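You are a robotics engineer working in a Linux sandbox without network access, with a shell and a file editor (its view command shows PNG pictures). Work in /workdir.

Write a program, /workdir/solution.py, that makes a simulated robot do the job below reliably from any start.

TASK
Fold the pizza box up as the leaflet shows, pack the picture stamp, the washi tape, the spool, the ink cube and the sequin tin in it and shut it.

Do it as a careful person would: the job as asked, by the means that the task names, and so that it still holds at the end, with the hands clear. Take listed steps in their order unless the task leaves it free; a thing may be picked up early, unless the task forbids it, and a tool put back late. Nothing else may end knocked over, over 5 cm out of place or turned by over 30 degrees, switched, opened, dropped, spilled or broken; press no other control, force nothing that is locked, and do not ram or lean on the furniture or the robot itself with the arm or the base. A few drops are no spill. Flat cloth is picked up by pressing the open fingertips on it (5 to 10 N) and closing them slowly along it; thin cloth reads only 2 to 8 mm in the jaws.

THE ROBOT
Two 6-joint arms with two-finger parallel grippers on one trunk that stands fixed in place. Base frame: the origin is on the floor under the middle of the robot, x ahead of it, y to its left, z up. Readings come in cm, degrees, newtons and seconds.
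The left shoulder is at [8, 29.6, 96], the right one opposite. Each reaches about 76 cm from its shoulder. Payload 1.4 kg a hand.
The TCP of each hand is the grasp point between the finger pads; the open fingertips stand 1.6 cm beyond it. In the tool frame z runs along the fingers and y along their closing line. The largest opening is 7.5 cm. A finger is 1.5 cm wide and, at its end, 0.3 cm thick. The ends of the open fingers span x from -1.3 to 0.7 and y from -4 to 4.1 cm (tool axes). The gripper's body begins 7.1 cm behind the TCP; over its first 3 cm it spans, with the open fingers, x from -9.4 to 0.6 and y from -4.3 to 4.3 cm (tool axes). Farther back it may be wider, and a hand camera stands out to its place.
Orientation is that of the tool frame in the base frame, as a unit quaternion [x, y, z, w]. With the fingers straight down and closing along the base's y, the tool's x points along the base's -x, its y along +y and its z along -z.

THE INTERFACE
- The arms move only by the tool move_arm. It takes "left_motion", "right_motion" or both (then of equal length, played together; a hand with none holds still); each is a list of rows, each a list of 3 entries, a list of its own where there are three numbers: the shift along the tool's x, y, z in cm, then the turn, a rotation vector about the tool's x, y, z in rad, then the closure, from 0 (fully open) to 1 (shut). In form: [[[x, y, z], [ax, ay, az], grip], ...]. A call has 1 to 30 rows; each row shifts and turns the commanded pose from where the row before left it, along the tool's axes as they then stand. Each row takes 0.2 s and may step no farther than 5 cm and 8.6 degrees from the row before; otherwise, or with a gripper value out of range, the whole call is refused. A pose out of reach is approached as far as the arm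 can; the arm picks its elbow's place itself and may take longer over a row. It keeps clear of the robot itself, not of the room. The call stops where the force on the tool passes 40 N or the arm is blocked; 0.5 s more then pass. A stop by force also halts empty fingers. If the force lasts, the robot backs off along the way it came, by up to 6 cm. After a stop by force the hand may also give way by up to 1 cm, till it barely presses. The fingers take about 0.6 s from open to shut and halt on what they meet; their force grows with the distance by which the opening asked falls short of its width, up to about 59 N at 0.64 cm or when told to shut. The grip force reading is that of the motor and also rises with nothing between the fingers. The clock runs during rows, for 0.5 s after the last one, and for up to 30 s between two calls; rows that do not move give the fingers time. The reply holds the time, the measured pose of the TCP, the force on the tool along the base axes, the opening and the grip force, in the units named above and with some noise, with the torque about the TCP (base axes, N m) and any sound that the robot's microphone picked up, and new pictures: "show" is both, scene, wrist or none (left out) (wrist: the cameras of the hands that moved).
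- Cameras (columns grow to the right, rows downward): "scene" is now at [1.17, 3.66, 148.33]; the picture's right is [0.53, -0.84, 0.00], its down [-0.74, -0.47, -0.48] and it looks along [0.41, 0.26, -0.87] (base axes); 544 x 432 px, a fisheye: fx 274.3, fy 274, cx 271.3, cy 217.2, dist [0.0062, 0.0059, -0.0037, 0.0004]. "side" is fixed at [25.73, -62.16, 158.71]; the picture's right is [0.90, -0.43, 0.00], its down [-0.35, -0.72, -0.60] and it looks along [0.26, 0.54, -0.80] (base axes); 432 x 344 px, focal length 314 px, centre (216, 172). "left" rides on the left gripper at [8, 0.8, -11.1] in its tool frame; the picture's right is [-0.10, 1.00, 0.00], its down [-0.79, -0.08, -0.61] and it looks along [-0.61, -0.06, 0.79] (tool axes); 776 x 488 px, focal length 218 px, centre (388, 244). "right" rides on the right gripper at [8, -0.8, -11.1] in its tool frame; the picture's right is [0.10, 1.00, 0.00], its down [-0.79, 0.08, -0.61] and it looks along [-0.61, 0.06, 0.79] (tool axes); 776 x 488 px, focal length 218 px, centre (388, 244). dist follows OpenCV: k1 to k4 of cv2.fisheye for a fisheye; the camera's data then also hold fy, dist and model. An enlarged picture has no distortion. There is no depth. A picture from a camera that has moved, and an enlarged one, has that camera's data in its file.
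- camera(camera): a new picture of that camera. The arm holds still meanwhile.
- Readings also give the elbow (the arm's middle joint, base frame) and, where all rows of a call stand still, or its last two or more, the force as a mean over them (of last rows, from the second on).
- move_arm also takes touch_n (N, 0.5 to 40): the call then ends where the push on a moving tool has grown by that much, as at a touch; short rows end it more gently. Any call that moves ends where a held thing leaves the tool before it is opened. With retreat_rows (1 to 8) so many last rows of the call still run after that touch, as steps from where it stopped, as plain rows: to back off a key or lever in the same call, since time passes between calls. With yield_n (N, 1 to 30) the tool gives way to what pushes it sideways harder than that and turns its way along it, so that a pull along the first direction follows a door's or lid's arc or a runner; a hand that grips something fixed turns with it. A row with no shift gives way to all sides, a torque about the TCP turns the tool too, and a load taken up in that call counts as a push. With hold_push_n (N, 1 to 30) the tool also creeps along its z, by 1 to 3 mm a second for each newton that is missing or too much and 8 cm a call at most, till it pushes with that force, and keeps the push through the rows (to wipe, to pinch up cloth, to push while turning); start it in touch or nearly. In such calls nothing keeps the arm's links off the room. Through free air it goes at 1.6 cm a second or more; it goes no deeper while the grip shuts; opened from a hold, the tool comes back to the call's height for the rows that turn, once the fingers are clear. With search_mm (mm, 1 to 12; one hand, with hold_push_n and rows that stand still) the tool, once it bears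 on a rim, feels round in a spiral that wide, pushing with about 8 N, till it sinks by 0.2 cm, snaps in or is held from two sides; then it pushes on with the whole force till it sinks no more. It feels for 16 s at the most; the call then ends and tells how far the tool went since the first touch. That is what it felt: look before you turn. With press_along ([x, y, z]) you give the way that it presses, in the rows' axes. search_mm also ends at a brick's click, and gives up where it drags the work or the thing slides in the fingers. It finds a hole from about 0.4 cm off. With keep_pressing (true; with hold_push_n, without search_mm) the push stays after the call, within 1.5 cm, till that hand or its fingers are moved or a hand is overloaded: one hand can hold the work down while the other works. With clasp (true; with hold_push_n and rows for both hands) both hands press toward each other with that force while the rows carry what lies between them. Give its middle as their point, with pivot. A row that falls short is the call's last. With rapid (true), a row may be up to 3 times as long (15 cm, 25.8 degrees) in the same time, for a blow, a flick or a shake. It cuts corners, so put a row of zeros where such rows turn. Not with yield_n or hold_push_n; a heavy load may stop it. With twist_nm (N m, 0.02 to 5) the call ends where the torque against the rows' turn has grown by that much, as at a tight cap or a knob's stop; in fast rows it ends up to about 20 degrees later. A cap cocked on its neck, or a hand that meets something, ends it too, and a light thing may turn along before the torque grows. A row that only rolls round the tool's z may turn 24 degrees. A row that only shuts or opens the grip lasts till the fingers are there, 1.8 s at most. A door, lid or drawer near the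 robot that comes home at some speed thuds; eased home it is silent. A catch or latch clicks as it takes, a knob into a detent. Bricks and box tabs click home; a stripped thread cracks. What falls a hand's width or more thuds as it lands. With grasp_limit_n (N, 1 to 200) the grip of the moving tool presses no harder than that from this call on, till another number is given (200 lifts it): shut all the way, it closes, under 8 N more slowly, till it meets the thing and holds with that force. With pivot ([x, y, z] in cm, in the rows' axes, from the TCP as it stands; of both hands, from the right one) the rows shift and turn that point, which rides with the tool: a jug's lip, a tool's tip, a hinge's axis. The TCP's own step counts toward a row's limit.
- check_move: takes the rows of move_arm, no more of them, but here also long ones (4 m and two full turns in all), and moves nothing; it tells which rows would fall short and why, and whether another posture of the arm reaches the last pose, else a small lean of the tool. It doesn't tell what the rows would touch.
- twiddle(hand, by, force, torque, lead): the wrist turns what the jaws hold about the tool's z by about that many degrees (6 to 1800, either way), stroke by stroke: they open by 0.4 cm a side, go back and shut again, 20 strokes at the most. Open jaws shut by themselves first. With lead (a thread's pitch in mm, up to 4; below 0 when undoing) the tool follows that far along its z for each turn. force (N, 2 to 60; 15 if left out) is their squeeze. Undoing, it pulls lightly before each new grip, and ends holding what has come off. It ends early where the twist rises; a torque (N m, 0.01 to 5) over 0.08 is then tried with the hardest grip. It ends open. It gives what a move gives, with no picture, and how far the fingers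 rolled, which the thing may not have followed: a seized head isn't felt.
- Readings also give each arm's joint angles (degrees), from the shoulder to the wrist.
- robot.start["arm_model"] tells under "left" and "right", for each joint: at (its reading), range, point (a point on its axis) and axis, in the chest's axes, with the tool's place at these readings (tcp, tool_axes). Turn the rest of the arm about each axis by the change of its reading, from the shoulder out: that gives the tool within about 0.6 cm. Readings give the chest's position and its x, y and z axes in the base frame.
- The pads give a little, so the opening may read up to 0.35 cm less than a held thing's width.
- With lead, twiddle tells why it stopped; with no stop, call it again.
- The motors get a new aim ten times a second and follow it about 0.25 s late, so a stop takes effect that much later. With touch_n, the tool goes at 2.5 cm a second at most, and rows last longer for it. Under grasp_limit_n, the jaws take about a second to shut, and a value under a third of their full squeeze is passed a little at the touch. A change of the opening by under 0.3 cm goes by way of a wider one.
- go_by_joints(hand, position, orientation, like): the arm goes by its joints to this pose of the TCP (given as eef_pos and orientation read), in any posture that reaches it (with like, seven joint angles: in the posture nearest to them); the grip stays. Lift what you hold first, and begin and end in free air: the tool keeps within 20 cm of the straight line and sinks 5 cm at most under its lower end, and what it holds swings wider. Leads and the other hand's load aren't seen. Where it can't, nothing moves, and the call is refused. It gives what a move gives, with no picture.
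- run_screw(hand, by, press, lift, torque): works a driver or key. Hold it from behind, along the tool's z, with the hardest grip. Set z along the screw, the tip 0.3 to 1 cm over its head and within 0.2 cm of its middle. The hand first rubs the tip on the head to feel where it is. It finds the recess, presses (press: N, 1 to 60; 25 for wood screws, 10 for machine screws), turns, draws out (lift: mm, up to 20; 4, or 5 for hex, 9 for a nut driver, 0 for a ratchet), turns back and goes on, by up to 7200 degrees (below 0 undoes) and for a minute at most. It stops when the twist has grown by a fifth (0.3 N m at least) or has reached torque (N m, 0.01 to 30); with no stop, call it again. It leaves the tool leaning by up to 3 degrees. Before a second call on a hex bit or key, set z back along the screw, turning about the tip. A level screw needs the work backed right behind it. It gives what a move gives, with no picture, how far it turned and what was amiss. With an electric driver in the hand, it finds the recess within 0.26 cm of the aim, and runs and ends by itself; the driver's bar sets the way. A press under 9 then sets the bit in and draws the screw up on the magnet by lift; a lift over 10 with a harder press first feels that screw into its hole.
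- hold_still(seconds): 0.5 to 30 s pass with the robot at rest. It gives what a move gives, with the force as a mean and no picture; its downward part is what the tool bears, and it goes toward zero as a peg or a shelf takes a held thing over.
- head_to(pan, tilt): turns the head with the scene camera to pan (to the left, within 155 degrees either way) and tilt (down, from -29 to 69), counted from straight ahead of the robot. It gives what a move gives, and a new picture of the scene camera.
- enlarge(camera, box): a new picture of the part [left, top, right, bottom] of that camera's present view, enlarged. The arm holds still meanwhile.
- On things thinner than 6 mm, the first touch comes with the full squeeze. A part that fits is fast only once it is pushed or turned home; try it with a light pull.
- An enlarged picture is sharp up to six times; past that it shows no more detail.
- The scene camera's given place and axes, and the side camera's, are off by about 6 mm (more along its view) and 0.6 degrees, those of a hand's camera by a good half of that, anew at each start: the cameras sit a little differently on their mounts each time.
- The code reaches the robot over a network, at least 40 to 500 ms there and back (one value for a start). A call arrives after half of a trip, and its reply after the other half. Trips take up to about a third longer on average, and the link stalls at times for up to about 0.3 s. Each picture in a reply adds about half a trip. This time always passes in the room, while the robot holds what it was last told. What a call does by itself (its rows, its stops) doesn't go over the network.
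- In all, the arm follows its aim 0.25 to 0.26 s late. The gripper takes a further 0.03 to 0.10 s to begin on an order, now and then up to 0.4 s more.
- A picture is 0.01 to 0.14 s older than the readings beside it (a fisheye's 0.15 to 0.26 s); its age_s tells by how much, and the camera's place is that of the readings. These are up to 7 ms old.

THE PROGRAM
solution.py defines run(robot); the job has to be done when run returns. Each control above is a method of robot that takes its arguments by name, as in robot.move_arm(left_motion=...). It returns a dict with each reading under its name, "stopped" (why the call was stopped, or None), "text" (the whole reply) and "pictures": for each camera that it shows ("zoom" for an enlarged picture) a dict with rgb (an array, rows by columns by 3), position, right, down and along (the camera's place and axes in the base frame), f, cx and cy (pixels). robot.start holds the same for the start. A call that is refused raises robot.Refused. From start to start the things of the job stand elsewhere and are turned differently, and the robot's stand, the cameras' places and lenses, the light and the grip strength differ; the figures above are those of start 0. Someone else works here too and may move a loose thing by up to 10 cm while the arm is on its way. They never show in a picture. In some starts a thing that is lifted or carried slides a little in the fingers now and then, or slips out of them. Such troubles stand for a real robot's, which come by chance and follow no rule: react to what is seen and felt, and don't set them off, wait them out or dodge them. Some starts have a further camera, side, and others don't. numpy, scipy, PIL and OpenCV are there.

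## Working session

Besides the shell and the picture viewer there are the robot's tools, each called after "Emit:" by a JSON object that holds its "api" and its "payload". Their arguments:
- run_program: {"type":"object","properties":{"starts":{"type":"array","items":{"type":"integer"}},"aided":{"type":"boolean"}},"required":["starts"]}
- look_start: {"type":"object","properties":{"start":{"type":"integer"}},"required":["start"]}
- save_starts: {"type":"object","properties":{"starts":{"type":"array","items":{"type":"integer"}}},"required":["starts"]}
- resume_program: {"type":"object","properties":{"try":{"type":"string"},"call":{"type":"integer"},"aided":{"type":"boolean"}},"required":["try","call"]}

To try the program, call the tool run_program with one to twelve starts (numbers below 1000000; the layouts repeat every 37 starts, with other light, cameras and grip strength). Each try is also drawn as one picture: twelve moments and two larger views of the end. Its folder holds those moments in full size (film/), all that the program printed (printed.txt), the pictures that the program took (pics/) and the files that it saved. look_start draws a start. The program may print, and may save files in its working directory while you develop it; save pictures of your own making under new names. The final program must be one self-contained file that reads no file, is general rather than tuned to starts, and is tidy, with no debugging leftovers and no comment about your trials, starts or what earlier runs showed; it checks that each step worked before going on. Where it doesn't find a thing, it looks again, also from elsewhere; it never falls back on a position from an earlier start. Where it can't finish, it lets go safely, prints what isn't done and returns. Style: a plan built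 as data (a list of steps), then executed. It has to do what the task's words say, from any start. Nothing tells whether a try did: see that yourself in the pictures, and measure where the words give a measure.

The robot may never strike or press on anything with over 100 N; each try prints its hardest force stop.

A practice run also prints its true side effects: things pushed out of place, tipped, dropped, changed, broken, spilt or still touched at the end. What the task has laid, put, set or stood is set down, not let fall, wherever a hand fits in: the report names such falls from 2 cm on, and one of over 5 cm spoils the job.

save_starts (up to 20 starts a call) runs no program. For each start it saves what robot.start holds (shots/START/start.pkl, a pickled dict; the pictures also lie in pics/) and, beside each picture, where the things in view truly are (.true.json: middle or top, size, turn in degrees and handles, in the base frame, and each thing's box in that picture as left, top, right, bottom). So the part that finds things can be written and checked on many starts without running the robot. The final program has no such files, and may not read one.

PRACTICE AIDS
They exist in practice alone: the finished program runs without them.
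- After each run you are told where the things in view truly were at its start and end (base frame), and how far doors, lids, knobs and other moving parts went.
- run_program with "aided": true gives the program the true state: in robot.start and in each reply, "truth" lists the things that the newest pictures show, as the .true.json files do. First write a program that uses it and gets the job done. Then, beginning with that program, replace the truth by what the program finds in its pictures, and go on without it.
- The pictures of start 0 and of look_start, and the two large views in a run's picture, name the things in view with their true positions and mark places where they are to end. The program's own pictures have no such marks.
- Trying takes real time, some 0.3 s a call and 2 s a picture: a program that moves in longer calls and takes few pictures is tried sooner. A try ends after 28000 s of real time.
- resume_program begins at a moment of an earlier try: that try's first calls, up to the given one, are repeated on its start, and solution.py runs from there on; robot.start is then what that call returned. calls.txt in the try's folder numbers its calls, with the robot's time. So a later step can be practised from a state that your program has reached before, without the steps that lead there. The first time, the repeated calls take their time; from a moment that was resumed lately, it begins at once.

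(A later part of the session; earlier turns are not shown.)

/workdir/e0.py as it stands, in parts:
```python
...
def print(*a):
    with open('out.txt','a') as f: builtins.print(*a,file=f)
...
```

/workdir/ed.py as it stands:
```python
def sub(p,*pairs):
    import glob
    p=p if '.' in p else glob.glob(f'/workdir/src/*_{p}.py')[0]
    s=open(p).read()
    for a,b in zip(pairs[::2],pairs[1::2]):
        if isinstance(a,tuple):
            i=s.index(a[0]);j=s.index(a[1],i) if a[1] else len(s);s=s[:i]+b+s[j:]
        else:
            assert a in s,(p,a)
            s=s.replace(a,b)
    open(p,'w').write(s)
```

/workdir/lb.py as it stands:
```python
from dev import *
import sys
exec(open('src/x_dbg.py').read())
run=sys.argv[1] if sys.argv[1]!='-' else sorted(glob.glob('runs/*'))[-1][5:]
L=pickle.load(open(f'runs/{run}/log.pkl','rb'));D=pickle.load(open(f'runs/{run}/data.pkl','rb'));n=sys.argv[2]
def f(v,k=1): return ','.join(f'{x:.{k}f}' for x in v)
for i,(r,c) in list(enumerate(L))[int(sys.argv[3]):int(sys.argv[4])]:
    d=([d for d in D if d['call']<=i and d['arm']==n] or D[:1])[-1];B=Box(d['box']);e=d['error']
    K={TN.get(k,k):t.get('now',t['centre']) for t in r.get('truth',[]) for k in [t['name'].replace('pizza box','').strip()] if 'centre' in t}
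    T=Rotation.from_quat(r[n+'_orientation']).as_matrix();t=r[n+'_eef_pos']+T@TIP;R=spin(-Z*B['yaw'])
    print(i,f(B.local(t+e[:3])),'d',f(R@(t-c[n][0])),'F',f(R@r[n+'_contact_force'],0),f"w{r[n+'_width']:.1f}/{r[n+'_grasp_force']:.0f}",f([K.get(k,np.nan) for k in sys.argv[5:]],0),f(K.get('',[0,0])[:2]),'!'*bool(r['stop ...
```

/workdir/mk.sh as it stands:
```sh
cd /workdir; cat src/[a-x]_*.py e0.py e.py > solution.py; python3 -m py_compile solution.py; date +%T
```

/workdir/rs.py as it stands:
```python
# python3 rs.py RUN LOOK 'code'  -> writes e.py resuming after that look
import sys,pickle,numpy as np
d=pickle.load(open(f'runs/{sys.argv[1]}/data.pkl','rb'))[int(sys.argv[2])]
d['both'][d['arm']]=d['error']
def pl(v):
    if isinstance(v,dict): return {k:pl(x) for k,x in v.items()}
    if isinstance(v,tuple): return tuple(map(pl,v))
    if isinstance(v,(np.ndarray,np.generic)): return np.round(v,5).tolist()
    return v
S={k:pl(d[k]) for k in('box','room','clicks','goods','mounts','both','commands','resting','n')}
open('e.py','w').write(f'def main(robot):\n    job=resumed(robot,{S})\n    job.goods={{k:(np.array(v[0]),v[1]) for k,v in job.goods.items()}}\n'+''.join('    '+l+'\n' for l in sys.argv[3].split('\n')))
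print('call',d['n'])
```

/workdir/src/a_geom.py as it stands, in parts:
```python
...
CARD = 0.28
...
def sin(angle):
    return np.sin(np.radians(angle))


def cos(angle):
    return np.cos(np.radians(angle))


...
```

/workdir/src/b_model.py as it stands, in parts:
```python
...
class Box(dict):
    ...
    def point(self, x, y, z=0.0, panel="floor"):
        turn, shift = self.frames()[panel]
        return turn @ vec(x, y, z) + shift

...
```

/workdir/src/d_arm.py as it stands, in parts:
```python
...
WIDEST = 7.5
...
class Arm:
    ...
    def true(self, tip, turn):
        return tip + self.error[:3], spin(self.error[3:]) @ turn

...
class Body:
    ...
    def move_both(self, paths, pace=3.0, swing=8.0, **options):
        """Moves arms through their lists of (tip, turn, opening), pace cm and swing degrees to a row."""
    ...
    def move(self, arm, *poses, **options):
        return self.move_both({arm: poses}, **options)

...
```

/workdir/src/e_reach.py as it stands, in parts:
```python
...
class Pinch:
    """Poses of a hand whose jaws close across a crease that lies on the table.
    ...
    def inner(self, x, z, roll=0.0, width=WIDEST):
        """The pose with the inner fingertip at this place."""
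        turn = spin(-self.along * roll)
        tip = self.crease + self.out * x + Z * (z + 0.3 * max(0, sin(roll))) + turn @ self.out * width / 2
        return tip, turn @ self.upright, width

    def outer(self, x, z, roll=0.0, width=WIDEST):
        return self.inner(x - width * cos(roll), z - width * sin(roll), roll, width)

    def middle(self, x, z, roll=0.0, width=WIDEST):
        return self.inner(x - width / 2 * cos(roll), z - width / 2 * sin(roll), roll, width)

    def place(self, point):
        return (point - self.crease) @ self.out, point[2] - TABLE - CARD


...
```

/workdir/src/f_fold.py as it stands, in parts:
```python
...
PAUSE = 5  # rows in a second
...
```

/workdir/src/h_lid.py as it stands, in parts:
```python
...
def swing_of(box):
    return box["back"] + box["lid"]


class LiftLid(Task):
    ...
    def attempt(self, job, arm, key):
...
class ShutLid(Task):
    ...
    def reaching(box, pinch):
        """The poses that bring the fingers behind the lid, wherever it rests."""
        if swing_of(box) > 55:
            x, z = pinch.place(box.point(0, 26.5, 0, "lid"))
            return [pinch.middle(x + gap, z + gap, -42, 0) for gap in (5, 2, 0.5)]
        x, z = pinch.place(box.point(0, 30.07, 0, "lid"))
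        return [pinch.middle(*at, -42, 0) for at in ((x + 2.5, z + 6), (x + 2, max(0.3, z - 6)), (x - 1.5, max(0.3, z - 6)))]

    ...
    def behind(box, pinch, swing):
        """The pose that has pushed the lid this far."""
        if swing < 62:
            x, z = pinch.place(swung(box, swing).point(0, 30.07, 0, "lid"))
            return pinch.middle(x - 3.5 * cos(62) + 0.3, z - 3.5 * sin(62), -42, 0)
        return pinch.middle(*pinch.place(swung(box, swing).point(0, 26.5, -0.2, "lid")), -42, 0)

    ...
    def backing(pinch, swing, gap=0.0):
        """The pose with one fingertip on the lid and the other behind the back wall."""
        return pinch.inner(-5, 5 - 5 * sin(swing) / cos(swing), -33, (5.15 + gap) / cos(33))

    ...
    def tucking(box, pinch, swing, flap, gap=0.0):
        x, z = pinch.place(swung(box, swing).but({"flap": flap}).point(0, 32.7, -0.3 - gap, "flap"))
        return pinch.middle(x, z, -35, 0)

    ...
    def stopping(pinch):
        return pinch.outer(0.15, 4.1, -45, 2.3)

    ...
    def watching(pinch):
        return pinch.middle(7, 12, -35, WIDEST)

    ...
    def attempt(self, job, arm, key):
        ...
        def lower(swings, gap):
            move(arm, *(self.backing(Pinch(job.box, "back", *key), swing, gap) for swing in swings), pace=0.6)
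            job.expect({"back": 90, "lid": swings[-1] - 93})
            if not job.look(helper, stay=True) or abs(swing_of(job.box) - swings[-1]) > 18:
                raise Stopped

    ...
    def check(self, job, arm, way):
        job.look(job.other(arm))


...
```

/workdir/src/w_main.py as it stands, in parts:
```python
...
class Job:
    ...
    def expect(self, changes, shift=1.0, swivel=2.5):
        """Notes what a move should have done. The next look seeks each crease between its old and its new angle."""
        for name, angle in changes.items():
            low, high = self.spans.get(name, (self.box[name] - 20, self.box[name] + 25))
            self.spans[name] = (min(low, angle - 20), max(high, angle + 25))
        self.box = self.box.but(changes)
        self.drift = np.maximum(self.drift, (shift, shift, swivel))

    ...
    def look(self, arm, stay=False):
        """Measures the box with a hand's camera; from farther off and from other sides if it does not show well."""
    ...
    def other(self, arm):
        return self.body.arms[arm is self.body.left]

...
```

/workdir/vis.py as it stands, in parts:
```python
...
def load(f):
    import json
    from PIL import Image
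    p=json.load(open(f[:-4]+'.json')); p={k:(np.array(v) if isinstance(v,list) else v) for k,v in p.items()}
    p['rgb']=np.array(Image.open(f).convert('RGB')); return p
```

```bash
cd /workdir; R=$(ls runs | tail -1); echo $R; cat runs/$R/out.txt; python3 lb.py $R left 3 30 back lid flap top
```

```text
087_start8
 L0 c472/1 t1026 r m0.9 x 40 y -19 yaw 187 front 90 top 93 inner 90 back 17 lid -3 flap 63 Rside 89 Rfear 94 Rbear 92 Rwing 93 Lside 90 Lfear 86 Lbear 93 Lwing 93 top 93!=82 inner 90!=98
 L1 c477/5 t1046 l m0.9 yaw 191 back 93 lid 34 top 92!=80 inner 90!=99
 L2 c479/6 t1057 l m0.9 lid 44 top 91!=80 inner 90!=99
 L3 c490/16 t1093 l m1.0 x 41 y -18 back 52 flap 70 top 91!=80 inner 90!=99
TROUBLE the lid did not come right in 1 attempts
3 0.3,-8.6,3.6 d 0.2,-0.1,-0.5 F 3,-3,1 w2.4/0 nan,8,63,80 39.2,-18.4 
4 0.3,-8.6,3.6 d 0.2,-0.1,-0.5 F 1,-1,-0 w2.3/0 90,37,nan,80 39.7,-18.1 
5 0.2,-8.2,5.8 d 0.2,-0.1,-0.4 F -0,-0,0 w2.3/0 90,47,63,80 39.8,-18.1 
6 0.2,-8.2,5.9 d 0.2,-0.1,-0.4 F -0,0,0 w2.3/0 90,60,63,80 39.8,-18.1 
7 0.2,-9.4,12.6 d 0.2,0.1,-0.3 F 4,-7,0 w0.0/41 90,60,63,80 39.8,-18.0 
8 0.3,-7.0,9.5 d 0.3,-0.4,-0.5 F 2,-6,2 w0.0/41 88,66,101,80 40.0,-18.4 
9 0.2,-7.3,5.3 d 0.2,-0.0,-0.1 F 1,-1,4 w0.0/41 86,81,103,80 40.0,-18.5 
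10 0.4,-10.7,9.4 d 0.4,-1.1,-1.1 F -1,-2,-5 w0.0/40 90,64,69,80 39.6,-17.0 
11 0.4,-10.8,9.3 d 0.4,-1.1,-1.2 F -0,-3,-4 w0.0/40 90,64,69,80 39.7,-16.9 
12 0.4,-6.9,4.7 d 0.4,-0.5,-0.8 F 1,-4,2 w0.0/41 86,80,118,80 39.8,-17.4 
13 0.4,-6.9,4.7 d 0.4,-0.5,-0.8 F 1,-4,1 w0.0/41 86,81,118,80 39.8,-17.4 
14 0.3,-6.5,4.9 d 0.3,-0.2,-0.6 F -1,-2,0 w0.0/40 51,48,nan,80 40.1,-18.4 
15 0.3,-15.5,12.1 d 0.3,0.1,-0.4 F -1,3,-2 w7.5/0 49,46,69,80 39.9,-17.3 
```

```bash
cd /workdir; cat > p.py <<'EOF'
from ed import sub
sub('lid', "        return pinch.inner(-5, 5 - 5 * sin(swing) / cos(swing), -33, (5.15 + gap) / cos(33))", "        return pinch.outer(CARD / 2 + gap, 0.9 - 6.15 * sin(swing) / cos(swing), -33)")
sub('lid', ("        lower((115, 135), 0.8)", "    def check(self, job, arm, way):\n        job.look(job.other"), '''        lower((117, 136), 0.3)
        lower((152, 152), -0.6)

    def tuck(self, job, arm, back, helper, front):
        box, body, swing = job.box, job.body, self.AJAR
        lag = 0.75 * np.clip(152 - swing_of(box), -6, 10)
        body.move(arm, self.backing(back, swing + lag, -0.3), pace=0.4)
        clear = self.tucking(box, front, swing, box["flap"], 2)
        body.move(helper, front.outer(4.5, 4.5, -45, 2.3), front.middle(4.5, 9, -35, 0), clear)
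        body.move(helper, *(self.tucking(box, front, swing, flap) for flap in np.linspace(box["flap"], 106, 5)), pace=0.5)
        swings = np.linspace(swing, 169, 5)[1:]
        body.move_both({arm: [self.backing(back, s + lag, -0.3) for s in swings],
                        helper: [self.tucking(box, front, s, 106) for s in swings]}, pace=0.4)
        body.move(arm, self.backing(back, 173 + lag, -0.3), pace=0.3)
        body.move(helper, front.middle(1, 7, -35, 0), pace=0.7)
        body.move(arm, self.backing(back, 177 + lag, -0.3), pace=0.3)
        body.move(helper, front.middle(1, 9, -35, 0), front.middle(-2.3, 9, -35, 0), *[front.middle(-2.3, 5, -35, 0)] * 8 * PAUSE, pace=0.7)

''')
sub('lid', "for swing in (115, 176)", "for swing in (117, 176)")
EOF
python3 p.py;  python3 rs.py 084_start8 5 'ShutLid.attempts=1
steps(job,8)'; sh mk.sh
```

```text
call 470
22:49:01
```

Emit:
{"api": "resume_program", "payload": {"try": "084_start8", "call": 470, "aided": true}}

```text
start 8: the program ran to its end; ended at 1093 s after 21 calls; force stops 0; side effects: none; picture: runs/088_start8/film.png
truly, at the start (base frame, cm): pizza box middle [39.3, -10.4, 74.1], turned 179.0 degrees; picture stamp middle [46.9, 28.5, 75.9], turned -79.0 degrees; pizza box inside top [39.3, -10.6, 74.3], turned 179.0 degrees; washi tape middle [56.1, 29.5, 75.7], turned -85.0 degrees; spool middle [52.2, 21.7, 76.3], turned -85.0 degrees; ink cube middle [42.6, 20.6, 75.8], turned -94.0 degrees; sequin tin middle [37.8, 27.6, 75.9], turned -85.0 degrees; pizza box right side middle [28.6, -10.2, 74.1], turned to -0.0 degrees (shut 90.0, open 0.0); pizza box right front ear middle [28.9, 1.1, 74.1], turned to -0.0 degrees (shut 90.0, open 0.0); pizza box front wall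 middle [39.6, 0.8, 74.1], turned to -0.0 degrees (shut 90.0, open 0.0); pizza box wall top middle [39.6, 3.7, 74.1], turned to -0.0 degrees (shut 90.0, open 0.0); pizza box right back ear middle [28.4, -21.4, 74.1], turned to 0.0 degrees (shut 90.0, open 0.0); pizza box inner wall middle [39.7, 6.6, 74.1], turned to -0.0 degrees (shut 90.0, open 0.0); pizza box back wall middle [39.1, -21.6, 74.1], turned to -0.0 degrees (shut 90.0, open 0.0); pizza box left side middle [50.0, -10.6, 74.1], turned to -0.0 degrees (shut 90.0, open 0.0); pizza box left front ear middle [50.3, 0.6, 74.1], turned to -0.0 degrees (shut 90.0, open 0.0)
truly, at the end (base frame, cm): pizza box middle [40.5, -16.8, 74.1], turned -167.0 degrees; picture stamp middle [46.9, 28.5, 75.9], turned -79.0 degrees; pizza box inside top [40.6, -16.9, 74.3], turned -167.0 degrees; washi tape middle [56.1, 29.5, 75.7], turned -85.0 degrees; spool middle [52.2, 21.7, 76.3], turned -85.0 degrees; ink cube middle [42.6, 20.6, 75.8], turned -94.0 degrees; sequin tin middle [37.8, 27.6, 75.9], turned -85.0 degrees; pizza box lid middle [43.4, -29.4, 86.0], turned to 38.4 degrees (shut 90.0, open 0.0); pizza box wall top middle [38.6, -8.6, 79.2], turned to 91.9 degrees (shut 90.0, open 0.0); pizza box right lid wing middle [35.7, -29.2, 86.5], turned to 95.3 degrees (shut 90.0, open 0.0); pizza box front wall middle [38.6, -8.3, 76.7], turned to 89.5 degrees (shut 90.0, open 0.0); pizza box inner wall middle [38.7, -9.0, 76.7], turned to 87.3 degrees (shut 90.0, open 0.0); pizza box left lid wing middle [50.5, -25.8, 86.5], turned to 89.9 degrees (shut 90.0, open 0.0); pizza box lid flap middle [43.2, -28.4, 95.2], turned to 63.1 degrees (shut 90.0, open 0.0); pizza box back wall middle [42.9, -26.9, 76.0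], turned to 46.3 degrees (shut 90.0, open 0.0); pizza box right back ear middle [37.3, -26.0, 76.7], turned to 90.7 degrees (shut 90.0, open 0.0)
truly, parts that move: pizza box right side turns from 90 (shut) to 0 (open) degrees: -0 at the start, -0 to 90.9 on the way, 90.8 at the end; pizza box right front ear turns from 90 (shut) to 0 (open) degrees: -0 at the start, -0 to 89.7 on the way, 89.6 at the end; pizza box front wall turns from 90 (shut) to 0 (open) degrees: -0 at the start, -0 to 90.2 on the way, 89.5 at the end; pizza box wall top turns from 90 (shut) to 0 (open) degrees: -0 at the start, -0 to 91.9 on the way, 91.9 at the end; pizza box right back ear turns from 90 (shut) to 0 (open) degrees: 0 at the start, 0 to 91.4 on the way, 90.7 at the end; pizza box inner wall turns from 90 (shut) to 0 (open) degrees: -0 at the start, -0 to 99.5 on the way, 87.3 at the end; pizza box back wall turns from 90 (shut) to 0 (open) degrees: -0 at the start, -0 to 90.5 on the way, 46.3 at the end; pizza box left side turns from 90 (shut) to 0 (open) degrees: -0 at the start, -0 to 90.8 on the way, 90.7 at the end
```

```bash
cd /workdir; R=$(ls runs | tail -1); echo $R; cat runs/$R/out.txt; python3 lb.py $R left 3 40 back lid flap top
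```

```text
088_start8
 L0 c472/1 t1026 r m0.9 x 40 y -19 yaw 187 front 90 top 93 inner 90 back 17 lid -4 flap 63 Rside 89 Rfear 94 Rbear 92 Rwing 94 Lside 90 Lfear 86 Lbear 93 Lwing 93 top 93!=82 inner 90!=98
 L1 c477/5 t1046 l m0.9 yaw 191 back 92 lid 35 top 92!=80 inner 90!=99
 L2 c479/6 t1057 l m0.9 lid 54 top 91!=80 inner 90!=99
 L3 c491/17 t1092 l m1.0 x 41 y -17 back 47 lid 38
TROUBLE the lid did not come right in 1 attempts
3 0.3,-8.5,3.7 d 0.3,0.0,-0.4 F -2,4,-2 w2.4/0 nan,8,63,80 39.3,-18.4 
4 0.3,-8.5,3.6 d 0.3,-0.0,-0.5 F -1,1,-1 w2.4/0 90,38,nan,80 39.7,-18.2 
5 0.3,-8.2,5.8 d 0.3,-0.0,-0.4 F -1,1,-0 w2.4/0 90,55,63,80 39.7,-18.1 
6 0.3,-8.2,5.9 d 0.3,-0.0,-0.4 F -1,1,0 w2.4/0 90,58,63,80 39.8,-18.1 
7 0.4,-9.6,12.8 d 0.4,-0.1,-0.1 F 4,-6,1 w0.0/41 90,58,63,80 39.8,-18.1 
8 0.4,-7.2,9.6 d 0.4,-0.3,-0.5 F 2,-5,0 w0.0/41 90,58,99,80 39.8,-18.1 
9 0.5,-8.0,5.5 d 0.5,-0.5,-0.4 F 2,-2,3 w0.0/41 90,63,82,80 40.3,-17.7 
10 0.5,-8.1,5.5 d 0.5,-0.5,-0.4 F 0,-4,3 w0.0/40 90,63,82,80 40.3,-17.7 
11 0.4,-10.0,6.8 d 0.4,-0.4,-0.7 F -3,6,-4 w0.0/41 86,72,58,80 40.1,-17.2 
12 0.6,-10.5,6.4 d 0.6,-0.9,-1.1 F -0,1,-2 w0.0/41 86,75,49,80 40.1,-17.2 
13 0.2,-7.0,5.1 d 0.2,-0.6,-0.4 F 1,-4,4 w0.0/41 90,69,96,92 41.2,-18.1 
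14 0.2,-7.0,5.1 d 0.2,-0.6,-0.4 F -0,-3,4 w0.0/41 90,69,96,92 41.2,-18.1 
15 0.2,-6.7,5.3 d 0.2,-0.3,-0.3 F 0,-1,2 w0.0/41 50,41,nan,92 41.0,-18.3 
16 0.3,-15.4,12.2 d 0.3,0.3,-0.4 F -2,4,-2 w7.5/0 46,38,63,92 40.5,-16.8 
```

```bash
cd /workdir; R=088_start8; python3 lb.py $R right 2 17 back lid flap;  python3 lb.py 087_start8 right 2 14 back lid flap; python3 - <<'EOF'
import pickle,cv2,numpy as np
D=pickle.load(open('runs/088_start8/data.pkl','rb'))
for d in D: print(d['arm'],d['error'].round(1),[round(d['box'][k],1) for k in('x','y','yaw')])
cv2.imwrite('pics/m.png',np.hstack([cv2.imdecode(D[i]['pic']['rgb'],1)[:,:,::-1] for i in (1,2)]))
EOF
```

```text
2 0.1,10.0,18.0 d 0.1,0.1,-0.1 F -2,4,0 w0.0/0 nan,11,63 39.2,-18.5 
3 0.1,10.0,18.0 d 0.1,0.1,-0.2 F -2,3,0 w0.0/0 nan,8,63 39.3,-18.4 
4 -0.1,6.1,9.6 d -0.1,0.1,0.2 F 1,-1,4 w7.5/0 90,38,nan 39.7,-18.2 
5 -0.8,5.0,6.9 d 0.2,-0.1,0.1 F 2,-0,2 w7.5/0 90,55,63 39.7,-18.1 
6 -0.9,5.1,6.4 d 0.2,-0.4,0.5 F 6,-2,9 w7.5/0 90,58,63 39.8,-18.1 
7 -1.0,5.1,6.4 d 0.1,-0.4,0.5 F 3,-1,7 w7.5/0 90,58,63 39.8,-18.1 
8 -1.0,5.1,6.4 d 0.1,-0.4,0.5 F 3,-0,7 w7.5/0 90,58,99 39.8,-18.1 
9 -1.7,5.0,5.2 d -0.6,-0.5,1.0 F 3,2,11 w7.5/0 90,63,82 40.3,-17.7 
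10 -1.7,4.9,5.1 d -0.6,-0.6,1.4 F 5,4,17 w7.5/0 90,63,82 40.3,-17.7 
11 -1.7,5.0,4.6 d -0.6,-0.5,0.9 F 1,1,8 w7.5/0 86,72,58 40.1,-17.2 
12 -1.7,4.9,4.2 d -0.6,-0.6,0.9 F 1,1,8 w7.5/0 86,75,49 40.1,-17.2 
13 -2.7,5.5,4.5 d -1.6,-0.0,1.2 F -1,6,10 w7.5/0 90,69,96 41.2,-18.1 
14 -2.7,5.5,4.5 d -1.6,-0.0,1.2 F -1,5,10 w7.5/0 90,69,96 41.2,-18.1 
15 -3.6,18.5,9.3 d 0.2,0.0,-0.2 F 3,-4,-0 w7.5/0 50,41,nan 41.0,-18.3 
16 -3.6,18.5,9.3 d 0.2,0.0,-0.2 F 3,-2,1 w7.5/0 46,38,63 40.5,-16.8 
2 0.0,10.0,18.0 d 0.0,0.1,-0.2 F -3,5,1 w0.0/0 nan,11,63 39.2,-18.5 
3 0.0,10.0,18.0 d 0.0,0.1,-0.2 F -2,2,1 w0.0/0 nan,8,63 39.2,-18.4 
4 -0.1,6.6,8.9 d -0.1,0.0,0.3 F -0,1,3 w7.2/0 90,37,nan 39.7,-18.1 
5 -1.1,6.2,7.3 d 0.0,-0.2,0.4 F 2,-1,2 w6.3/0 90,47,63 39.8,-18.1 
6 -1.3,6.1,5.6 d -0.1,-0.2,0.3 F -3,-0,2 w6.3/0 90,60,63 39.8,-18.1 
7 -1.4,6.1,5.6 d -0.1,-0.3,0.3 F -2,1,0 w6.1/0 90,60,63 39.8,-18.0 
8 -1.4,6.3,5.4 d -0.1,-0.1,0.1 F 3,-0,1 w6.0/0 88,66,101 40.0,-18.4 
9 -1.5,6.4,4.0 d -0.3,0.0,0.2 F 2,-1,4 w6.1/1 86,81,103 40.0,-18.5 
10 -1.5,6.0,4.4 d -0.3,-0.4,0.6 F 1,4,6 w6.1/1 90,64,69 39.6,-17.0 
11 -1.6,5.9,4.3 d -0.3,-0.4,1.1 F 3,4,11 w6.1/1 90,64,69 39.7,-16.9 
12 -1.6,6.3,3.8 d -0.3,-0.0,0.5 F 0,1,5 w6.1/0 86,80,118 39.8,-17.4 
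13 -1.6,6.3,3.8 d -0.3,-0.0,0.5 F 1,1,5 w6.1/1 86,81,118 39.8,-17.4 
right [-0.2 -0.1 -1.3 -1.1  0.2  0.7] [np.float64(39.7), np.float64(-18.6), np.float64(186.7)]
left [-0.2 -0.5  0.9 -2.6 -0.6  1.8] [np.float64(40.3), np.float64(-18.7), np.float64(191.0)]
left [-0.2 -0.5  0.9 -2.5 -0.6  1.9] [np.float64(40.4), np.float64(-18.7), np.float64(191.3)]
left [-0.2 -0.6  0.9 -2.9 -0.9  1.8] [np.float64(41.1), np.float64(-17.1), np.float64(193.9)]
```

View /workdir/pics/m.png

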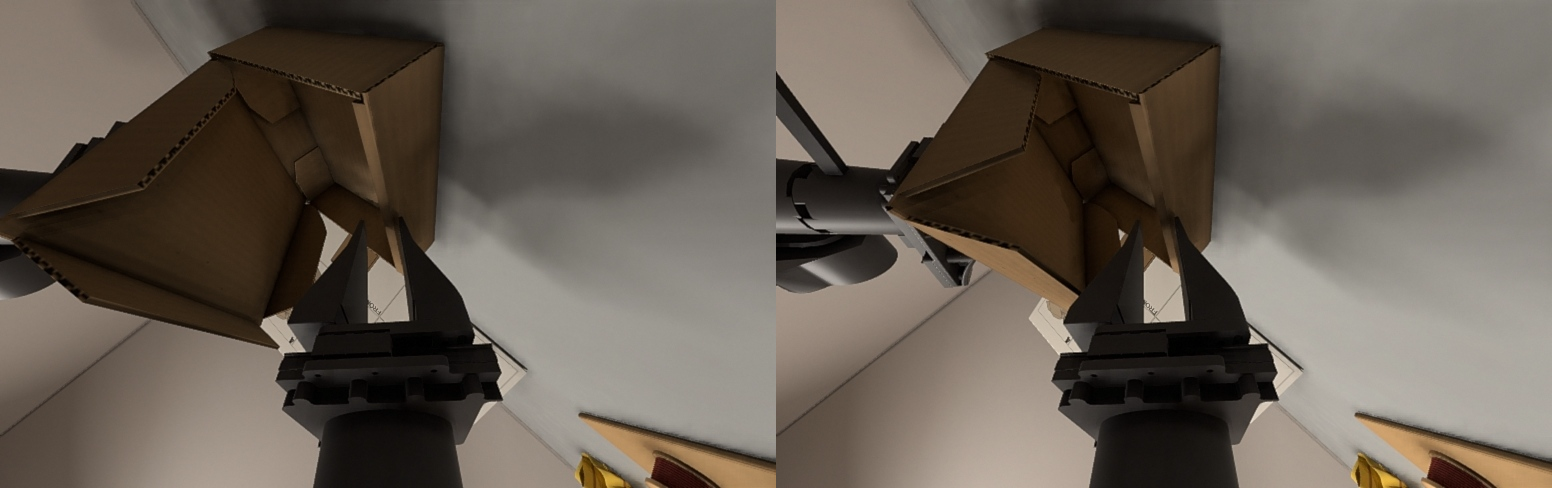

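```bash
cd /workdir; cat > p.py <<'EOF'
from ed import sub
sub('lid', ("    @staticmethod\n    def backing", "    @staticmethod\n    def tucking"), '''    @staticmethod
    def rise(swing):
        """How far above the hinge the rear hand's finger meets the lid."""
        return -5.8 * sin(swing) / cos(swing)

    @staticmethod
    def backing(pinch, rise, gap=-0.6):
        """The pose with one fingertip on the lid and the other behind the back wall."""
        return pinch.outer(CARD / 2 + gap, 0.5 + rise, -37)

''', "self.backing(pinch, swing) for swing in (117, 176)", "self.backing(pinch, rise) for rise in (11, 0)", "    AJAR = 154\n", "")
sub('lid', ("    def attempt(self, job, arm, key):\n        helper", "    def check(self, job, arm, way):\n        job.look(job.other"), '''    def attempt(self, job, arm, key):
        helper, rest = job.other(arm), job.resting[1]
        try:
            self.tuck(job, arm, helper, rest, *self.swing_over(job, arm, key, helper, rest))
        except Stopped:
            job.expect({"back": 20, "lid": 0}, 3, 6)
        tip, turn = arm.true(arm.tip, arm.turn)
        away = Pinch(job.box, "back", *key).out
        job.body.move(arm, *((tip + up * Z + out * away, turn, WIDEST) for up, out in ((1.5, 1), (5, 13))), pace=1)
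        job.body.move(helper, self.watching(Pinch(job.box, *rest)), pace=1)
        job.expect({"back": 55, "lid": 55})
        job.expect({"back": 88, "lid": 90, "flap": 90})

    @staticmethod
    def confirm(job, helper, swing):
        """The lid's swing as the front hand sees it."""
        job.expect({"back": 90, "lid": swing - 90})
        if not job.look(helper, stay=True) or abs(swing_of(job.box) - swing) > 16:
            raise Stopped
        return swing_of(job.box)

    def swing_over(self, job, arm, key, helper, rest):
        """Brings the lid down to ajar. Tells the rear hand's crease and rise."""
        box, move = job.box, job.body.move
        back, front = Pinch(box, "back", *key), Pinch(box, *rest)
        swings = np.linspace(swing_of(box) + 5, max(90, swing_of(box)), 9)
        move(arm, *self.reaching(box, back)[1:], *(self.behind(box, back, swing) for swing in swings), pace=0.9)
        job.resting = None
        move(helper, *(front.outer(0.15, *pose) for pose in ((3.2, 0, 1.3), (3.6, -4, 3.4), (4.1, -32, 3.4))),
             self.stopping(front), pace=0.4)
        move(arm, self.backing(back, 11, 0.5), self.backing(back, 3.4, 0.5), pace=0.6)
        rise = 3.4 + 0.85 * (self.rise(150) - self.rise(self.confirm(job, helper, 143)))
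        move(arm, self.backing(back, rise, 0.5), self.backing(back, rise, -1), pace=0.4)
        return back, rise

    def tuck(self, job, arm, helper, rest, back, rise):
        body, front = job.body, Pinch(job.box, *rest)
        body.move(helper, front.outer(4.5, 4.5, -45, 2.3), front.middle(4.5, 10, -35, 0))
        swing = self.confirm(job, helper, 155)
        box, front, sunk = job.box, Pinch(job.box, *rest), self.rise(swing) - rise
        body.move(helper, self.tucking(box, front, swing, box["flap"], 2))
        body.move(helper, *(self.tucking(box, front, swing, flap) for flap in np.linspace(box["flap"], 106, 5)), pace=0.5)
        swings = np.linspace(swing, 169, 5)[1:]
        body.move_both({arm: [self.backing(back, self.rise(s) - sunk) for s in swings],
                        helper: [self.tucking(box, front, s, 106) for s in swings]}, pace=0.4)
        body.move(arm, self.backing(back, self.rise(173) - sunk), pace=0.3)
        body.move(helper, front.middle(1, 7, -35, 0), pace=0.7)
        body.move(arm, self.backing(back, self.rise(177) - sunk), pace=0.3)
        body.move(helper, front.middle(1, 9, -35, 0), front.middle(-2.3, 9, -35, 0), *[front.middle(-2.3, 5, -35, 0)] * 8 * PAUSE, pace=0.7)

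''')
EOF
python3 p.py;  python3 rs.py 084_start8 5 'ShutLid.attempts=1
steps(job,8)'; sh mk.sh
```

```text
call 470
22:51:40
```

Emit:
{"api": "resume_program", "payload": {"try": "084_start8", "call": 470, "aided": true}}

```text
start 8: the program ran to its end; ended at 1090 s after 21 calls; force stops 0; side effects: swap box flap is still touched; picture: runs/089_start8/film.png
truly, at the start (base frame, cm): pizza box middle [39.3, -10.4, 74.1], turned 179.0 degrees; picture stamp middle [46.9, 28.5, 75.9], turned -79.0 degrees; pizza box inside top [39.3, -10.6, 74.3], turned 179.0 degrees; washi tape middle [56.1, 29.5, 75.7], turned -85.0 degrees; spool middle [52.2, 21.7, 76.3], turned -85.0 degrees; ink cube middle [42.6, 20.6, 75.8], turned -94.0 degrees; sequin tin middle [37.8, 27.6, 75.9], turned -85.0 degrees; pizza box right side middle [28.6, -10.2, 74.1], turned to -0.0 degrees (shut 90.0, open 0.0); pizza box right front ear middle [28.9, 1.1, 74.1], turned to -0.0 degrees (shut 90.0, open 0.0); pizza box front wall middle [39.6, 0.8, 74.1], turned to -0.0 degrees (shut 90.0, open 0.0); pizza box wall top middle [39.6, 3.7, 74.1], turned to -0.0 degrees (shut 90.0, open 0.0); pizza box right back ear middle [28.4, -21.4, 74.1], turned to 0.0 degrees (shut 90.0, open 0.0); pizza box inner wall middle [39.7, 6.6, 74.1], turned to -0.0 degrees (shut 90.0, open 0.0); pizza box back wall middle [39.1, -21.6, 74.1], turned to -0.0 degrees (shut 90.0, open 0.0); pizza box left side middle [50.0, -10.6, 74.1], turned to -0.0 degrees (shut 90.0, open 0.0); pizza box left front ear middle [50.3, 0.6, 74.1], turned to -0.0 degrees (shut 90.0, open 0.0)
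truly, at the end (base frame, cm): pizza box middle [38.9, -12.8, 74.1], turned -168.0 degrees; picture stamp middle [46.9, 28.5, 75.9], turned -79.0 degrees; pizza box inside top [38.9, -13.0, 74.3], turned -168.0 degrees; washi tape middle [56.1, 29.5, 75.7], turned -85.0 degrees; spool middle [52.2, 21.7, 76.3], turned -85.0 degrees; ink cube middle [42.6, 20.6, 75.8], turned -94.0 degrees; sequin tin middle [37.8, 27.6, 75.9], turned -85.0 degrees; pizza box lid flap middle [37.5, -6.4, 88.0], turned to 33.6 degrees (shut 90.0, open 0.0); pizza box wall top middle [37.1, -4.7, 79.3], turned to 79.1 degrees (shut 90.0, open 0.0); pizza box front wall middle [37.0, -4.3, 76.7], turned to 89.6 degrees (shut 90.0, open 0.0); pizza box inner wall middle [37.2, -5.0, 76.9], turned to 99.9 degrees (shut 90.0, open 0.0); pizza box lid middle [39.4, -15.2, 83.6], turned to 63.9 degrees (shut 90.0, open 0.0); pizza box right lid wing middle [31.8, -15.5, 82.2], turned to 95.3 degrees (shut 90.0, open 0.0); pizza box left lid wing middle [46.7, -12.2, 82.2], turned to 89.9 degrees (shut 90.0, open 0.0); pizza box right side middle [31.0, -14.6, 76.7], turned to 90.8 degrees (shut 90.0, open 0.0); pizza box back wall middle [40.8, -21.6, 76.7], turned to 83.2 degrees (shut 90.0, open 0.0)
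truly, parts that move: pizza box right side turns from 90 (shut) to 0 (open) degrees: -0 at the start, -0 to 90.9 on the way, 90.8 at the end; pizza box right front ear turns from 90 (shut) to 0 (open) degrees: -0 at the start, -0 to 89.8 on the way, 89.6 at the end; pizza box front wall turns from 90 (shut) to 0 (open) degrees: -0 at the start, -0 to 90.6 on the way, 89.6 at the end; pizza box wall top turns from 90 (shut) to 0 (open) degrees: -0 at the start, -0 to 82 on the way, 79.1 at the end; pizza box right back ear turns from 90 (shut) to 0 (open) degrees: 0 at the start, 0 to 91.1 on the way, 90 at the end; pizza box inner wall turns from 90 (shut) to 0 (open) degrees: -0 at the start, -0 to 99.9 on the way, 99.9 at the end; pizza box back wall turns from 90 (shut) to 0 (open) degrees: -0 at the start, -0 to 90.5 on the way, 83.2 at the end; pizza box left side turns from 90 (shut) to 0 (open) degrees: -0 at the start, -0 to 90.8 on the way, 90.7 at the end
```

```bash
cd /workdir; R=$(ls runs | tail -1); echo $R; cat runs/$R/out.txt; python3 lb.py $R left 4 18 back lid flap top;  python3 lb.py $R right 4 16 | cut -c1-50
```

```text
089_start8
 L0 c472/1 t1026 r m0.9 x 40 y -19 yaw 187 front 90 top 93 inner 90 back 17 lid -4 flap 63 Rside 89 Rfear 94 Rbear 92 Rwing 94 Lside 90 Lfear 86 Lbear 93 Lwing 93 top 93!=82 inner 90!=98
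 L1 c477/5 t1046 l m0.9 yaw 190 back 91 lid 46 top 92!=80 inner 90!=99
 L2 c480/7 t1058 l m0.8 lid 59 top 92!=80 inner 90!=99
 L3 c491/17 t1090 l m0.9 y -13 back 84 lid 63 flap 35 top 92!=79 inner 90!=100
TROUBLE the lid did not come right in 1 attempts
4 0.3,-8.5,3.7 d 0.3,-0.0,-0.4 F -1,1,-1 w2.4/0 90,47,nan,80 39.5,-18.2 
5 0.3,-8.7,5.5 d 0.4,-0.5,-0.8 F -1,-1,0 w2.3/0 90,61,66,80 39.9,-17.5 
6 0.4,-13.3,10.4 d 0.4,-0.2,-0.1 F -2,2,-4 w0.0/40 90,61,63,80 39.8,-17.3 
7 0.3,-9.1,13.6 d 0.3,0.1,-0.1 F -1,0,0 w0.0/41 90,61,63,80 39.7,-17.2 
8 0.4,-6.9,10.3 d 0.4,-0.3,-0.4 F 3,-9,2 w0.0/41 88,67,92,80 39.9,-17.6 
9 -0.0,-7.8,6.0 d -0.0,-0.3,0.1 F 2,-9,13 w0.0/41 86,78,85,80 40.0,-17.9 
10 -0.2,-7.9,5.9 d -0.2,-0.3,0.0 F 1,-8,12 w0.0/41 86,78,86,80 40.3,-17.8 
11 0.2,-9.5,7.1 d 0.2,0.1,-0.4 F -1,3,-2 w0.0/40 88,83,63,80 40.2,-17.4 
12 0.2,-9.5,7.1 d 0.2,0.1,-0.4 F -1,3,-1 w0.0/41 89,85,55,80 40.2,-17.4 
13 0.0,-5.5,6.1 d 0.0,0.9,0.6 F 2,-4,7 w0.0/41 88,90,12,79 40.4,-17.7 
14 0.0,-5.5,6.1 d 0.0,0.9,0.6 F 1,-3,6 w0.0/41 88,90,12,79 40.4,-17.7 
15 0.0,-5.5,6.1 d 0.0,0.9,0.6 F 1,-3,7 w0.0/41 nan,90,12,79 40.4,-17.7 
16 0.3,-15.4,12.3 d 0.3,0.2,-0.2 F -3,6,-2 w7.4/0 83,64,34,79 38.9,-12.8 
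4 0.1,6.2,7.1 d 0.1,-0.1,0.4 F -0,1,4 w7.5/0  39.5
5 -0.6,5.2,5.4 d -0.6,0.4,0.3 F -0,5,1 w7.5/0  39.
6 -0.5,5.0,5.4 d -0.5,0.2,0.3 F -1,2,0 w7.5/0  39.
7 -0.4,5.0,5.4 d -0.4,0.1,0.3 F -0,1,1 w7.5/0  39.
8 -0.3,5.1,5.2 d -0.3,0.3,0.2 F -1,1,2 w7.5/0  39.
9 -0.2,5.4,3.8 d -0.2,0.2,0.8 F 6,7,16 w7.5/0  40.
10 -0.6,5.3,3.7 d -0.6,0.1,1.0 F 7,9,19 w7.5/0  40
11 -0.4,5.1,3.2 d -0.4,-0.1,0.6 F 0,1,4 w7.5/0  40
12 -0.3,5.1,2.9 d -0.3,-0.1,0.7 F 2,-1,4 w7.5/0  4
13 -0.2,5.3,2.6 d -0.2,0.1,0.3 F 0,0,1 w7.5/0  40.
14 -0.1,5.3,2.5 d -0.1,0.1,0.3 F -0,-0,0 w7.5/0  4
15 -1.4,18.4,7.7 d 0.1,0.1,0.1 F 3,-3,-1 w7.5/0  4
```

```bash
cd /workdir; cat > p.py <<'EOF'
from ed import sub
sub('lid', ("    @staticmethod\n    def confirm", "    def swing_over"), '''    @staticmethod
    def confirm(job, helper, swing, **others):
        """The lid's swing as the front hand sees it."""
        job.expect({"back": 88, "lid": swing - 88, **others})
        if not job.look(helper, stay=True) or abs(swing_of(job.box) - swing) > 16:
            raise Stopped
        return swing_of(job.box)

''')
sub('lid', ("    def tuck(self", "    def check(self, job, arm, way):\n        job.look(job.other"), '''    def tuck(self, job, arm, helper, rest, back, rise):
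        """Pushes the flap in till its edge is seen to clear the front wall, and draws it down behind that."""
        body, front = job.body, Pinch(job.box, *rest)
        body.move(helper, front.outer(4.5, 4.5, -45, 2.3), front.middle(4.5, 10, -35, 0))
        swing = self.confirm(job, helper, 155)
        box, front, sunk = job.box, Pinch(job.box, *rest), self.rise(swing) - rise
        body.move(helper, self.tucking(box, front, swing, box["flap"], 2))
        body.move(helper, *(self.tucking(box, front, swing, flap) for flap in np.linspace(box["flap"], 106, 5)), pace=0.5)
        tip, turn, _ = self.tucking(box, front, 159, 110)
        body.move_both({arm: [self.backing(back, self.rise(157) - sunk)], helper: [(tip, turn, 0)]}, pace=0.4)
        for _ in range(5):
            self.confirm(job, helper, 160, flap=98)
            x, z = Pinch(job.box, *rest).place(job.box.point(0, 34.25, 0, "flap"))
            if x < -1.1:
                break
            tip = tip - front.out * min(1, 0.9 * (x + 1.5)) + Z * np.clip(6 - z, -1, 1)
            body.move(helper, (tip, turn, 0), pace=0.3)
        else:
            raise Stopped
        tip = tip - Z * (z - 4)
        body.move_both({arm: [self.backing(back, self.rise(167) - sunk)], helper: [(tip, turn, 0)]}, pace=0.4)
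        for rise in self.rise(168) - sunk - np.arange(0, 1.5, 0.25):
            if not body.move(arm, self.backing(back, rise)) or arm.force[2] > 8:
                break
        body.move_both({arm: [self.backing(back, rise - 0.3)], helper: [(tip + 2.5 * front.out + 0.3 * Z, turn, 0)]}, pace=0.5)
        body.move(helper, front.middle(2, 9, -35, 0))
        self.confirm(job, helper, 172, flap=95)
        if job.box["flap"] < 80:
            raise Stopped
        body.move(helper, front.middle(-2.8, 9.5, -35, 0), *[front.middle(-2.8, 4.8, -35, 0)] * 8 * PAUSE, pace=0.7)

''')
sub('lid',"point(0, 32.7, -0.3 - gap","point(0, 32.5, -0.3 - gap")
EOF
python3 p.py;  python3 rs.py 084_start8 5 'ShutLid.attempts=1
steps(job,8)'; sh mk.sh
```

```text
call 470
22:54:04
```

Emit:
{"api": "resume_program", "payload": {"try": "084_start8", "call": 470, "aided": true}}

```text
start 8: the program ran to its end; ended at 1141 s after 40 calls; force stops 0; side effects: none; picture: runs/090_start8/film.png
truly, at the start (base frame, cm): pizza box middle [39.3, -10.4, 74.1], turned 179.0 degrees; picture stamp middle [46.9, 28.5, 75.9], turned -79.0 degrees; pizza box inside top [39.3, -10.6, 74.3], turned 179.0 degrees; washi tape middle [56.1, 29.5, 75.7], turned -85.0 degrees; spool middle [52.2, 21.7, 76.3], turned -85.0 degrees; ink cube middle [42.6, 20.6, 75.8], turned -94.0 degrees; sequin tin middle [37.8, 27.6, 75.9], turned -85.0 degrees; pizza box right side middle [28.6, -10.2, 74.1], turned to -0.0 degrees (shut 90.0, open 0.0); pizza box right front ear middle [28.9, 1.1, 74.1], turned to -0.0 degrees (shut 90.0, open 0.0); pizza box front wall middle [39.6, 0.8, 74.1], turned to -0.0 degrees (shut 90.0, open 0.0); pizza box wall top middle [39.6, 3.7, 74.1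], turned to -0.0 degrees (shut 90.0, open 0.0); pizza box right back ear middle [28.4, -21.4, 74.1], turned to 0.0 degrees (shut 90.0, open 0.0); pizza box inner wall middle [39.7, 6.6, 74.1], turned to -0.0 degrees (shut 90.0, open 0.0); pizza box back wall middle [39.1, -21.6, 74.1], turned to -0.0 degrees (shut 90.0, open 0.0); pizza box left side middle [50.0, -10.6, 74.1], turned to -0.0 degrees (shut 90.0, open 0.0); pizza box left front ear middle [50.3, 0.6, 74.1], turned to -0.0 degrees (shut 90.0, open 0.0)
truly, at the end (base frame, cm): pizza box middle [39.9, -17.1, 74.1], turned -169.0 degrees; picture stamp middle [46.9, 28.5, 75.9], turned -79.0 degrees; pizza box inside top [39.9, -17.2, 74.3], turned -169.0 degrees; washi tape middle [56.1, 29.5, 75.7], turned -85.0 degrees; spool middle [52.2, 21.7, 76.3], turned -85.0 degrees; ink cube middle [42.6, 20.6, 75.8], turned -94.0 degrees; sequin tin middle [37.8, 27.6, 75.9], turned -85.0 degrees; pizza box wall top middle [38.3, -8.9, 79.3], turned to 78.6 degrees (shut 90.0, open 0.0); pizza box lid middle [40.0, -17.8, 78.9], turned to 94.6 degrees (shut 90.0, open 0.0); pizza box inner wall middle [38.3, -9.2, 76.9], turned to 100.5 degrees (shut 90.0, open 0.0); pizza box front wall middle [38.2, -8.5, 76.7], turned to 89.6 degrees (shut 90.0, open 0.0); pizza box lid flap middle [38.4, -9.7, 76.5], turned to 85.1 degrees (shut 90.0, open 0.0); pizza box right lid wing middle [32.5, -18.9, 76.9], turned to 94.7 degrees (shut 90.0, open 0.0); pizza box right side middle [31.9, -18.6, 76.7], turned to 90.8 degrees (shut 90.0, open 0.0); pizza box left lid wing middle [47.5, -16.0, 76.9], turned to 89.9 degrees (shut 90.0, open 0.0); pizza box left side middle [47.8, -15.5, 76.7], turned to 90.7 degrees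 (shut 90.0, open 0.0)
truly, parts that move: pizza box right side turns from 90 (shut) to 0 (open) degrees: -0 at the start, -0 to 90.9 on the way, 90.8 at the end; pizza box right front ear turns from 90 (shut) to 0 (open) degrees: -0 at the start, -0 to 89.8 on the way, 89.6 at the end; pizza box front wall turns from 90 (shut) to 0 (open) degrees: -0 at the start, -0 to 90.3 on the way, 89.6 at the end; pizza box wall top turns from 90 (shut) to 0 (open) degrees: -0 at the start, -0 to 82 on the way, 78.6 at the end; pizza box right back ear turns from 90 (shut) to 0 (open) degrees: 0 at the start, 0 to 91.1 on the way, 89.5 at the end; pizza box inner wall turns from 90 (shut) to 0 (open) degrees: -0 at the start, -0 to 100.5 on the way, 100.5 at the end; pizza box back wall turns from 90 (shut) to 0 (open) degrees: -0 at the start, -0 to 90.5 on the way, 87.7 at the end; pizza box left side turns from 90 (shut) to 0 (open) degrees: -0 at the start, -0 to 90.8 on the way, 90.7 at the end
```

```bash
cd /workdir; R=$(ls runs | tail -1); echo $R; cat runs/$R/out.txt; python3 lb.py $R left 7 28 back lid flap top;  python3 lb.py $R right 8 20 | cut -c1-50
```

```text
090_start8
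 L0 c472/1 t1026 r m1.0 x 40 y -19 yaw 187 front 90 top 93 inner 90 back 17 lid -3 flap 63 Rside 89 Rfear 94 Rbear 92 Rwing 94 Lside 90 Lfear 86 Lbear 93 Lwing 93 top 93!=82 inner 90!=98
 L1 c477/5 t1046 l m0.9 yaw 191 back 91 lid 47 top 92!=80 inner 90!=99
 L2 c480/7 t1059 l m0.8 y -18 lid 60 top 92!=79 inner 90!=100
 L3 c484/10 t1068 l m0.9 lid 73 flap 88 top 92!=79 inner 90!=100
 L4 c486/11 t1074 l m0.9 flap 97 top 92!=79 inner 90!=100
 L5 c491/15 t1082 l m0.9 x 41 back 87 lid 84 top 92!=79 inner 90!=100
 L6 c496/19 t1104 l m0.9 back 98 flap 91 Rside 92 Rfear 97 Lside 93 top 92!=79 inner 90!=100 back 98!=88 lid 85!=95
done shut the lid
 L7 c500/22 t1114 r m0.9 x 40 flap 88 Lside 96 top 92!=79 lid 84!=95 inner 90!=100
 L8 c510/31 t1140 r m0.9 front 87 lid 88 top 92!=79 lid 88!=95 inner 90!=100 Lside 97!=91
done press the lid home
7 0.4,-9.0,13.6 d 0.4,0.1,-0.0 F 4,-5,-0 w0.0/41 90,62,64,79 40.0,-17.2 
8 0.4,-6.9,10.4 d 0.4,-0.3,-0.4 F 4,-9,2 w0.0/41 87,68,92,79 40.0,-17.5 
9 0.3,-7.2,8.7 d 0.3,-0.2,-0.2 F 1,-3,4 w0.0/41 86,76,88,79 40.0,-17.7 
10 0.1,-7.1,8.1 d 0.2,-0.7,-0.6 F 3,-7,2 w0.0/41 86,76,97,79 40.1,-17.9 
11 0.3,-7.4,5.9 d 0.4,-0.7,-0.7 F -3,3,-1 w0.0/41 86,82,100,79 40.2,-18.0 
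12 0.3,-7.4,5.9 d 0.4,-0.7,-0.7 F -0,-2,1 w0.0/41 87,83,100,79 40.2,-18.0 
13 0.2,-9.2,6.6 d 0.2,0.0,-0.4 F -1,4,-2 w0.0/41 87,84,92,79 40.2,-17.8 
14 0.3,-11.2,9.3 d 0.3,0.0,-0.2 F -3,5,-2 w0.0/41 87,84,92,79 40.2,-17.8 
15 0.5,-6.1,5.4 d 0.2,0.2,0.1 F 1,-0,2 w0.0/41 88,94,86,79 40.1,-17.7 
16 0.6,-6.1,5.4 d 0.2,0.2,0.1 F 1,1,1 w0.0/41 88,94,86,79 40.1,-17.7 
17 0.6,-6.1,5.4 d 0.2,0.2,0.1 F 1,-1,2 w0.0/41 nan,94,86,79 40.1,-17.7 
18 0.3,-15.4,12.3 d 0.3,0.3,-0.2 F -2,4,-0 w7.5/0 88,95,85,79 39.9,-17.0 
19 -3.1,-59.6,22.5 d 0.5,-0.0,-0.5 F 3,2,-4 w7.5/0 88,95,85,nan 39.9,-17.0 
20 -3.7,-59.5,23.1 d -0.1,0.1,0.1 F 5,1,-3 w7.5/0 88,95,85,nan 39.9,-17.0 
21 -3.7,-59.5,23.1 d -0.1,0.1,0.1 F 3,1,-1 w7.5/0 nan,95,85,79 39.9,-17.0 
22 -3.7,-59.5,23.1 d -0.1,0.1,0.1 F 2,-0,-1 w7.5/0 nan,95,85,79 39.9,-17.0 
23 -3.7,-59.5,23.1 d -0.1,0.1,0.1 F 2,-1,-0 w7.5/0 nan,95,85,79 39.9,-17.0 
24 -3.7,-59.5,23.1 d -0.1,0.1,0.1 F 1,0,-1 w7.5/0 nan,95,85,79 39.9,-17.0 
25 -3.7,-59.5,23.1 d -0.1,0.1,0.1 F 1,0,-0 w7.5/0 nan,95,85,79 39.9,-17.0 
26 -3.7,-59.5,23.1 d -0.1,0.1,0.1 F 1,-0,-1 w7.5/0 nan,95,85,79 39.9,-17.0 
27 -3.7,-59.5,23.1 d -0.1,0.1,0.1 F 1,-1,-2 w7.5/0 nan,95,85,79 39.9,-17.0 
8 -0.3,5.0,5.1 d -0.3,0.2,0.1 F -0,1,1 w7.5/0  40.
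9 -0.1,5.5,4.5 d -0.1,0.2,0.1 F -0,0,3 w7.5/0  40.
10 -0.0,5.5,4.5 d -0.0,0.3,0.1 F -1,1,1 w7.5/0  40
11 -0.2,5.5,3.5 d -0.2,0.3,0.2 F -0,2,4 w7.5/0  40
12 -0.2,5.5,3.4 d -0.2,0.3,0.2 F 2,3,8 w7.5/0  40.
13 -0.2,5.3,3.3 d -0.2,0.1,0.4 F 0,0,3 w7.5/0  40.
14 -0.2,5.3,3.3 d -0.2,0.1,0.4 F 1,1,4 w7.5/0  40.
15 -0.1,5.3,3.2 d -0.1,0.1,0.3 F 0,1,3 w7.5/0  40.
16 -0.1,5.3,3.1 d -0.1,0.1,0.3 F 1,-1,2 w7.5/0  40
17 -1.2,18.3,8.0 d 0.2,0.1,-0.1 F 2,-3,0 w7.5/0  4
18 -1.2,18.3,8.0 d 0.2,0.1,-0.1 F 2,-1,1 w7.5/0  3
19 -1.2,18.3,8.0 d 0.2,0.1,-0.1 F 2,-3,0 w7.5/0  3
```

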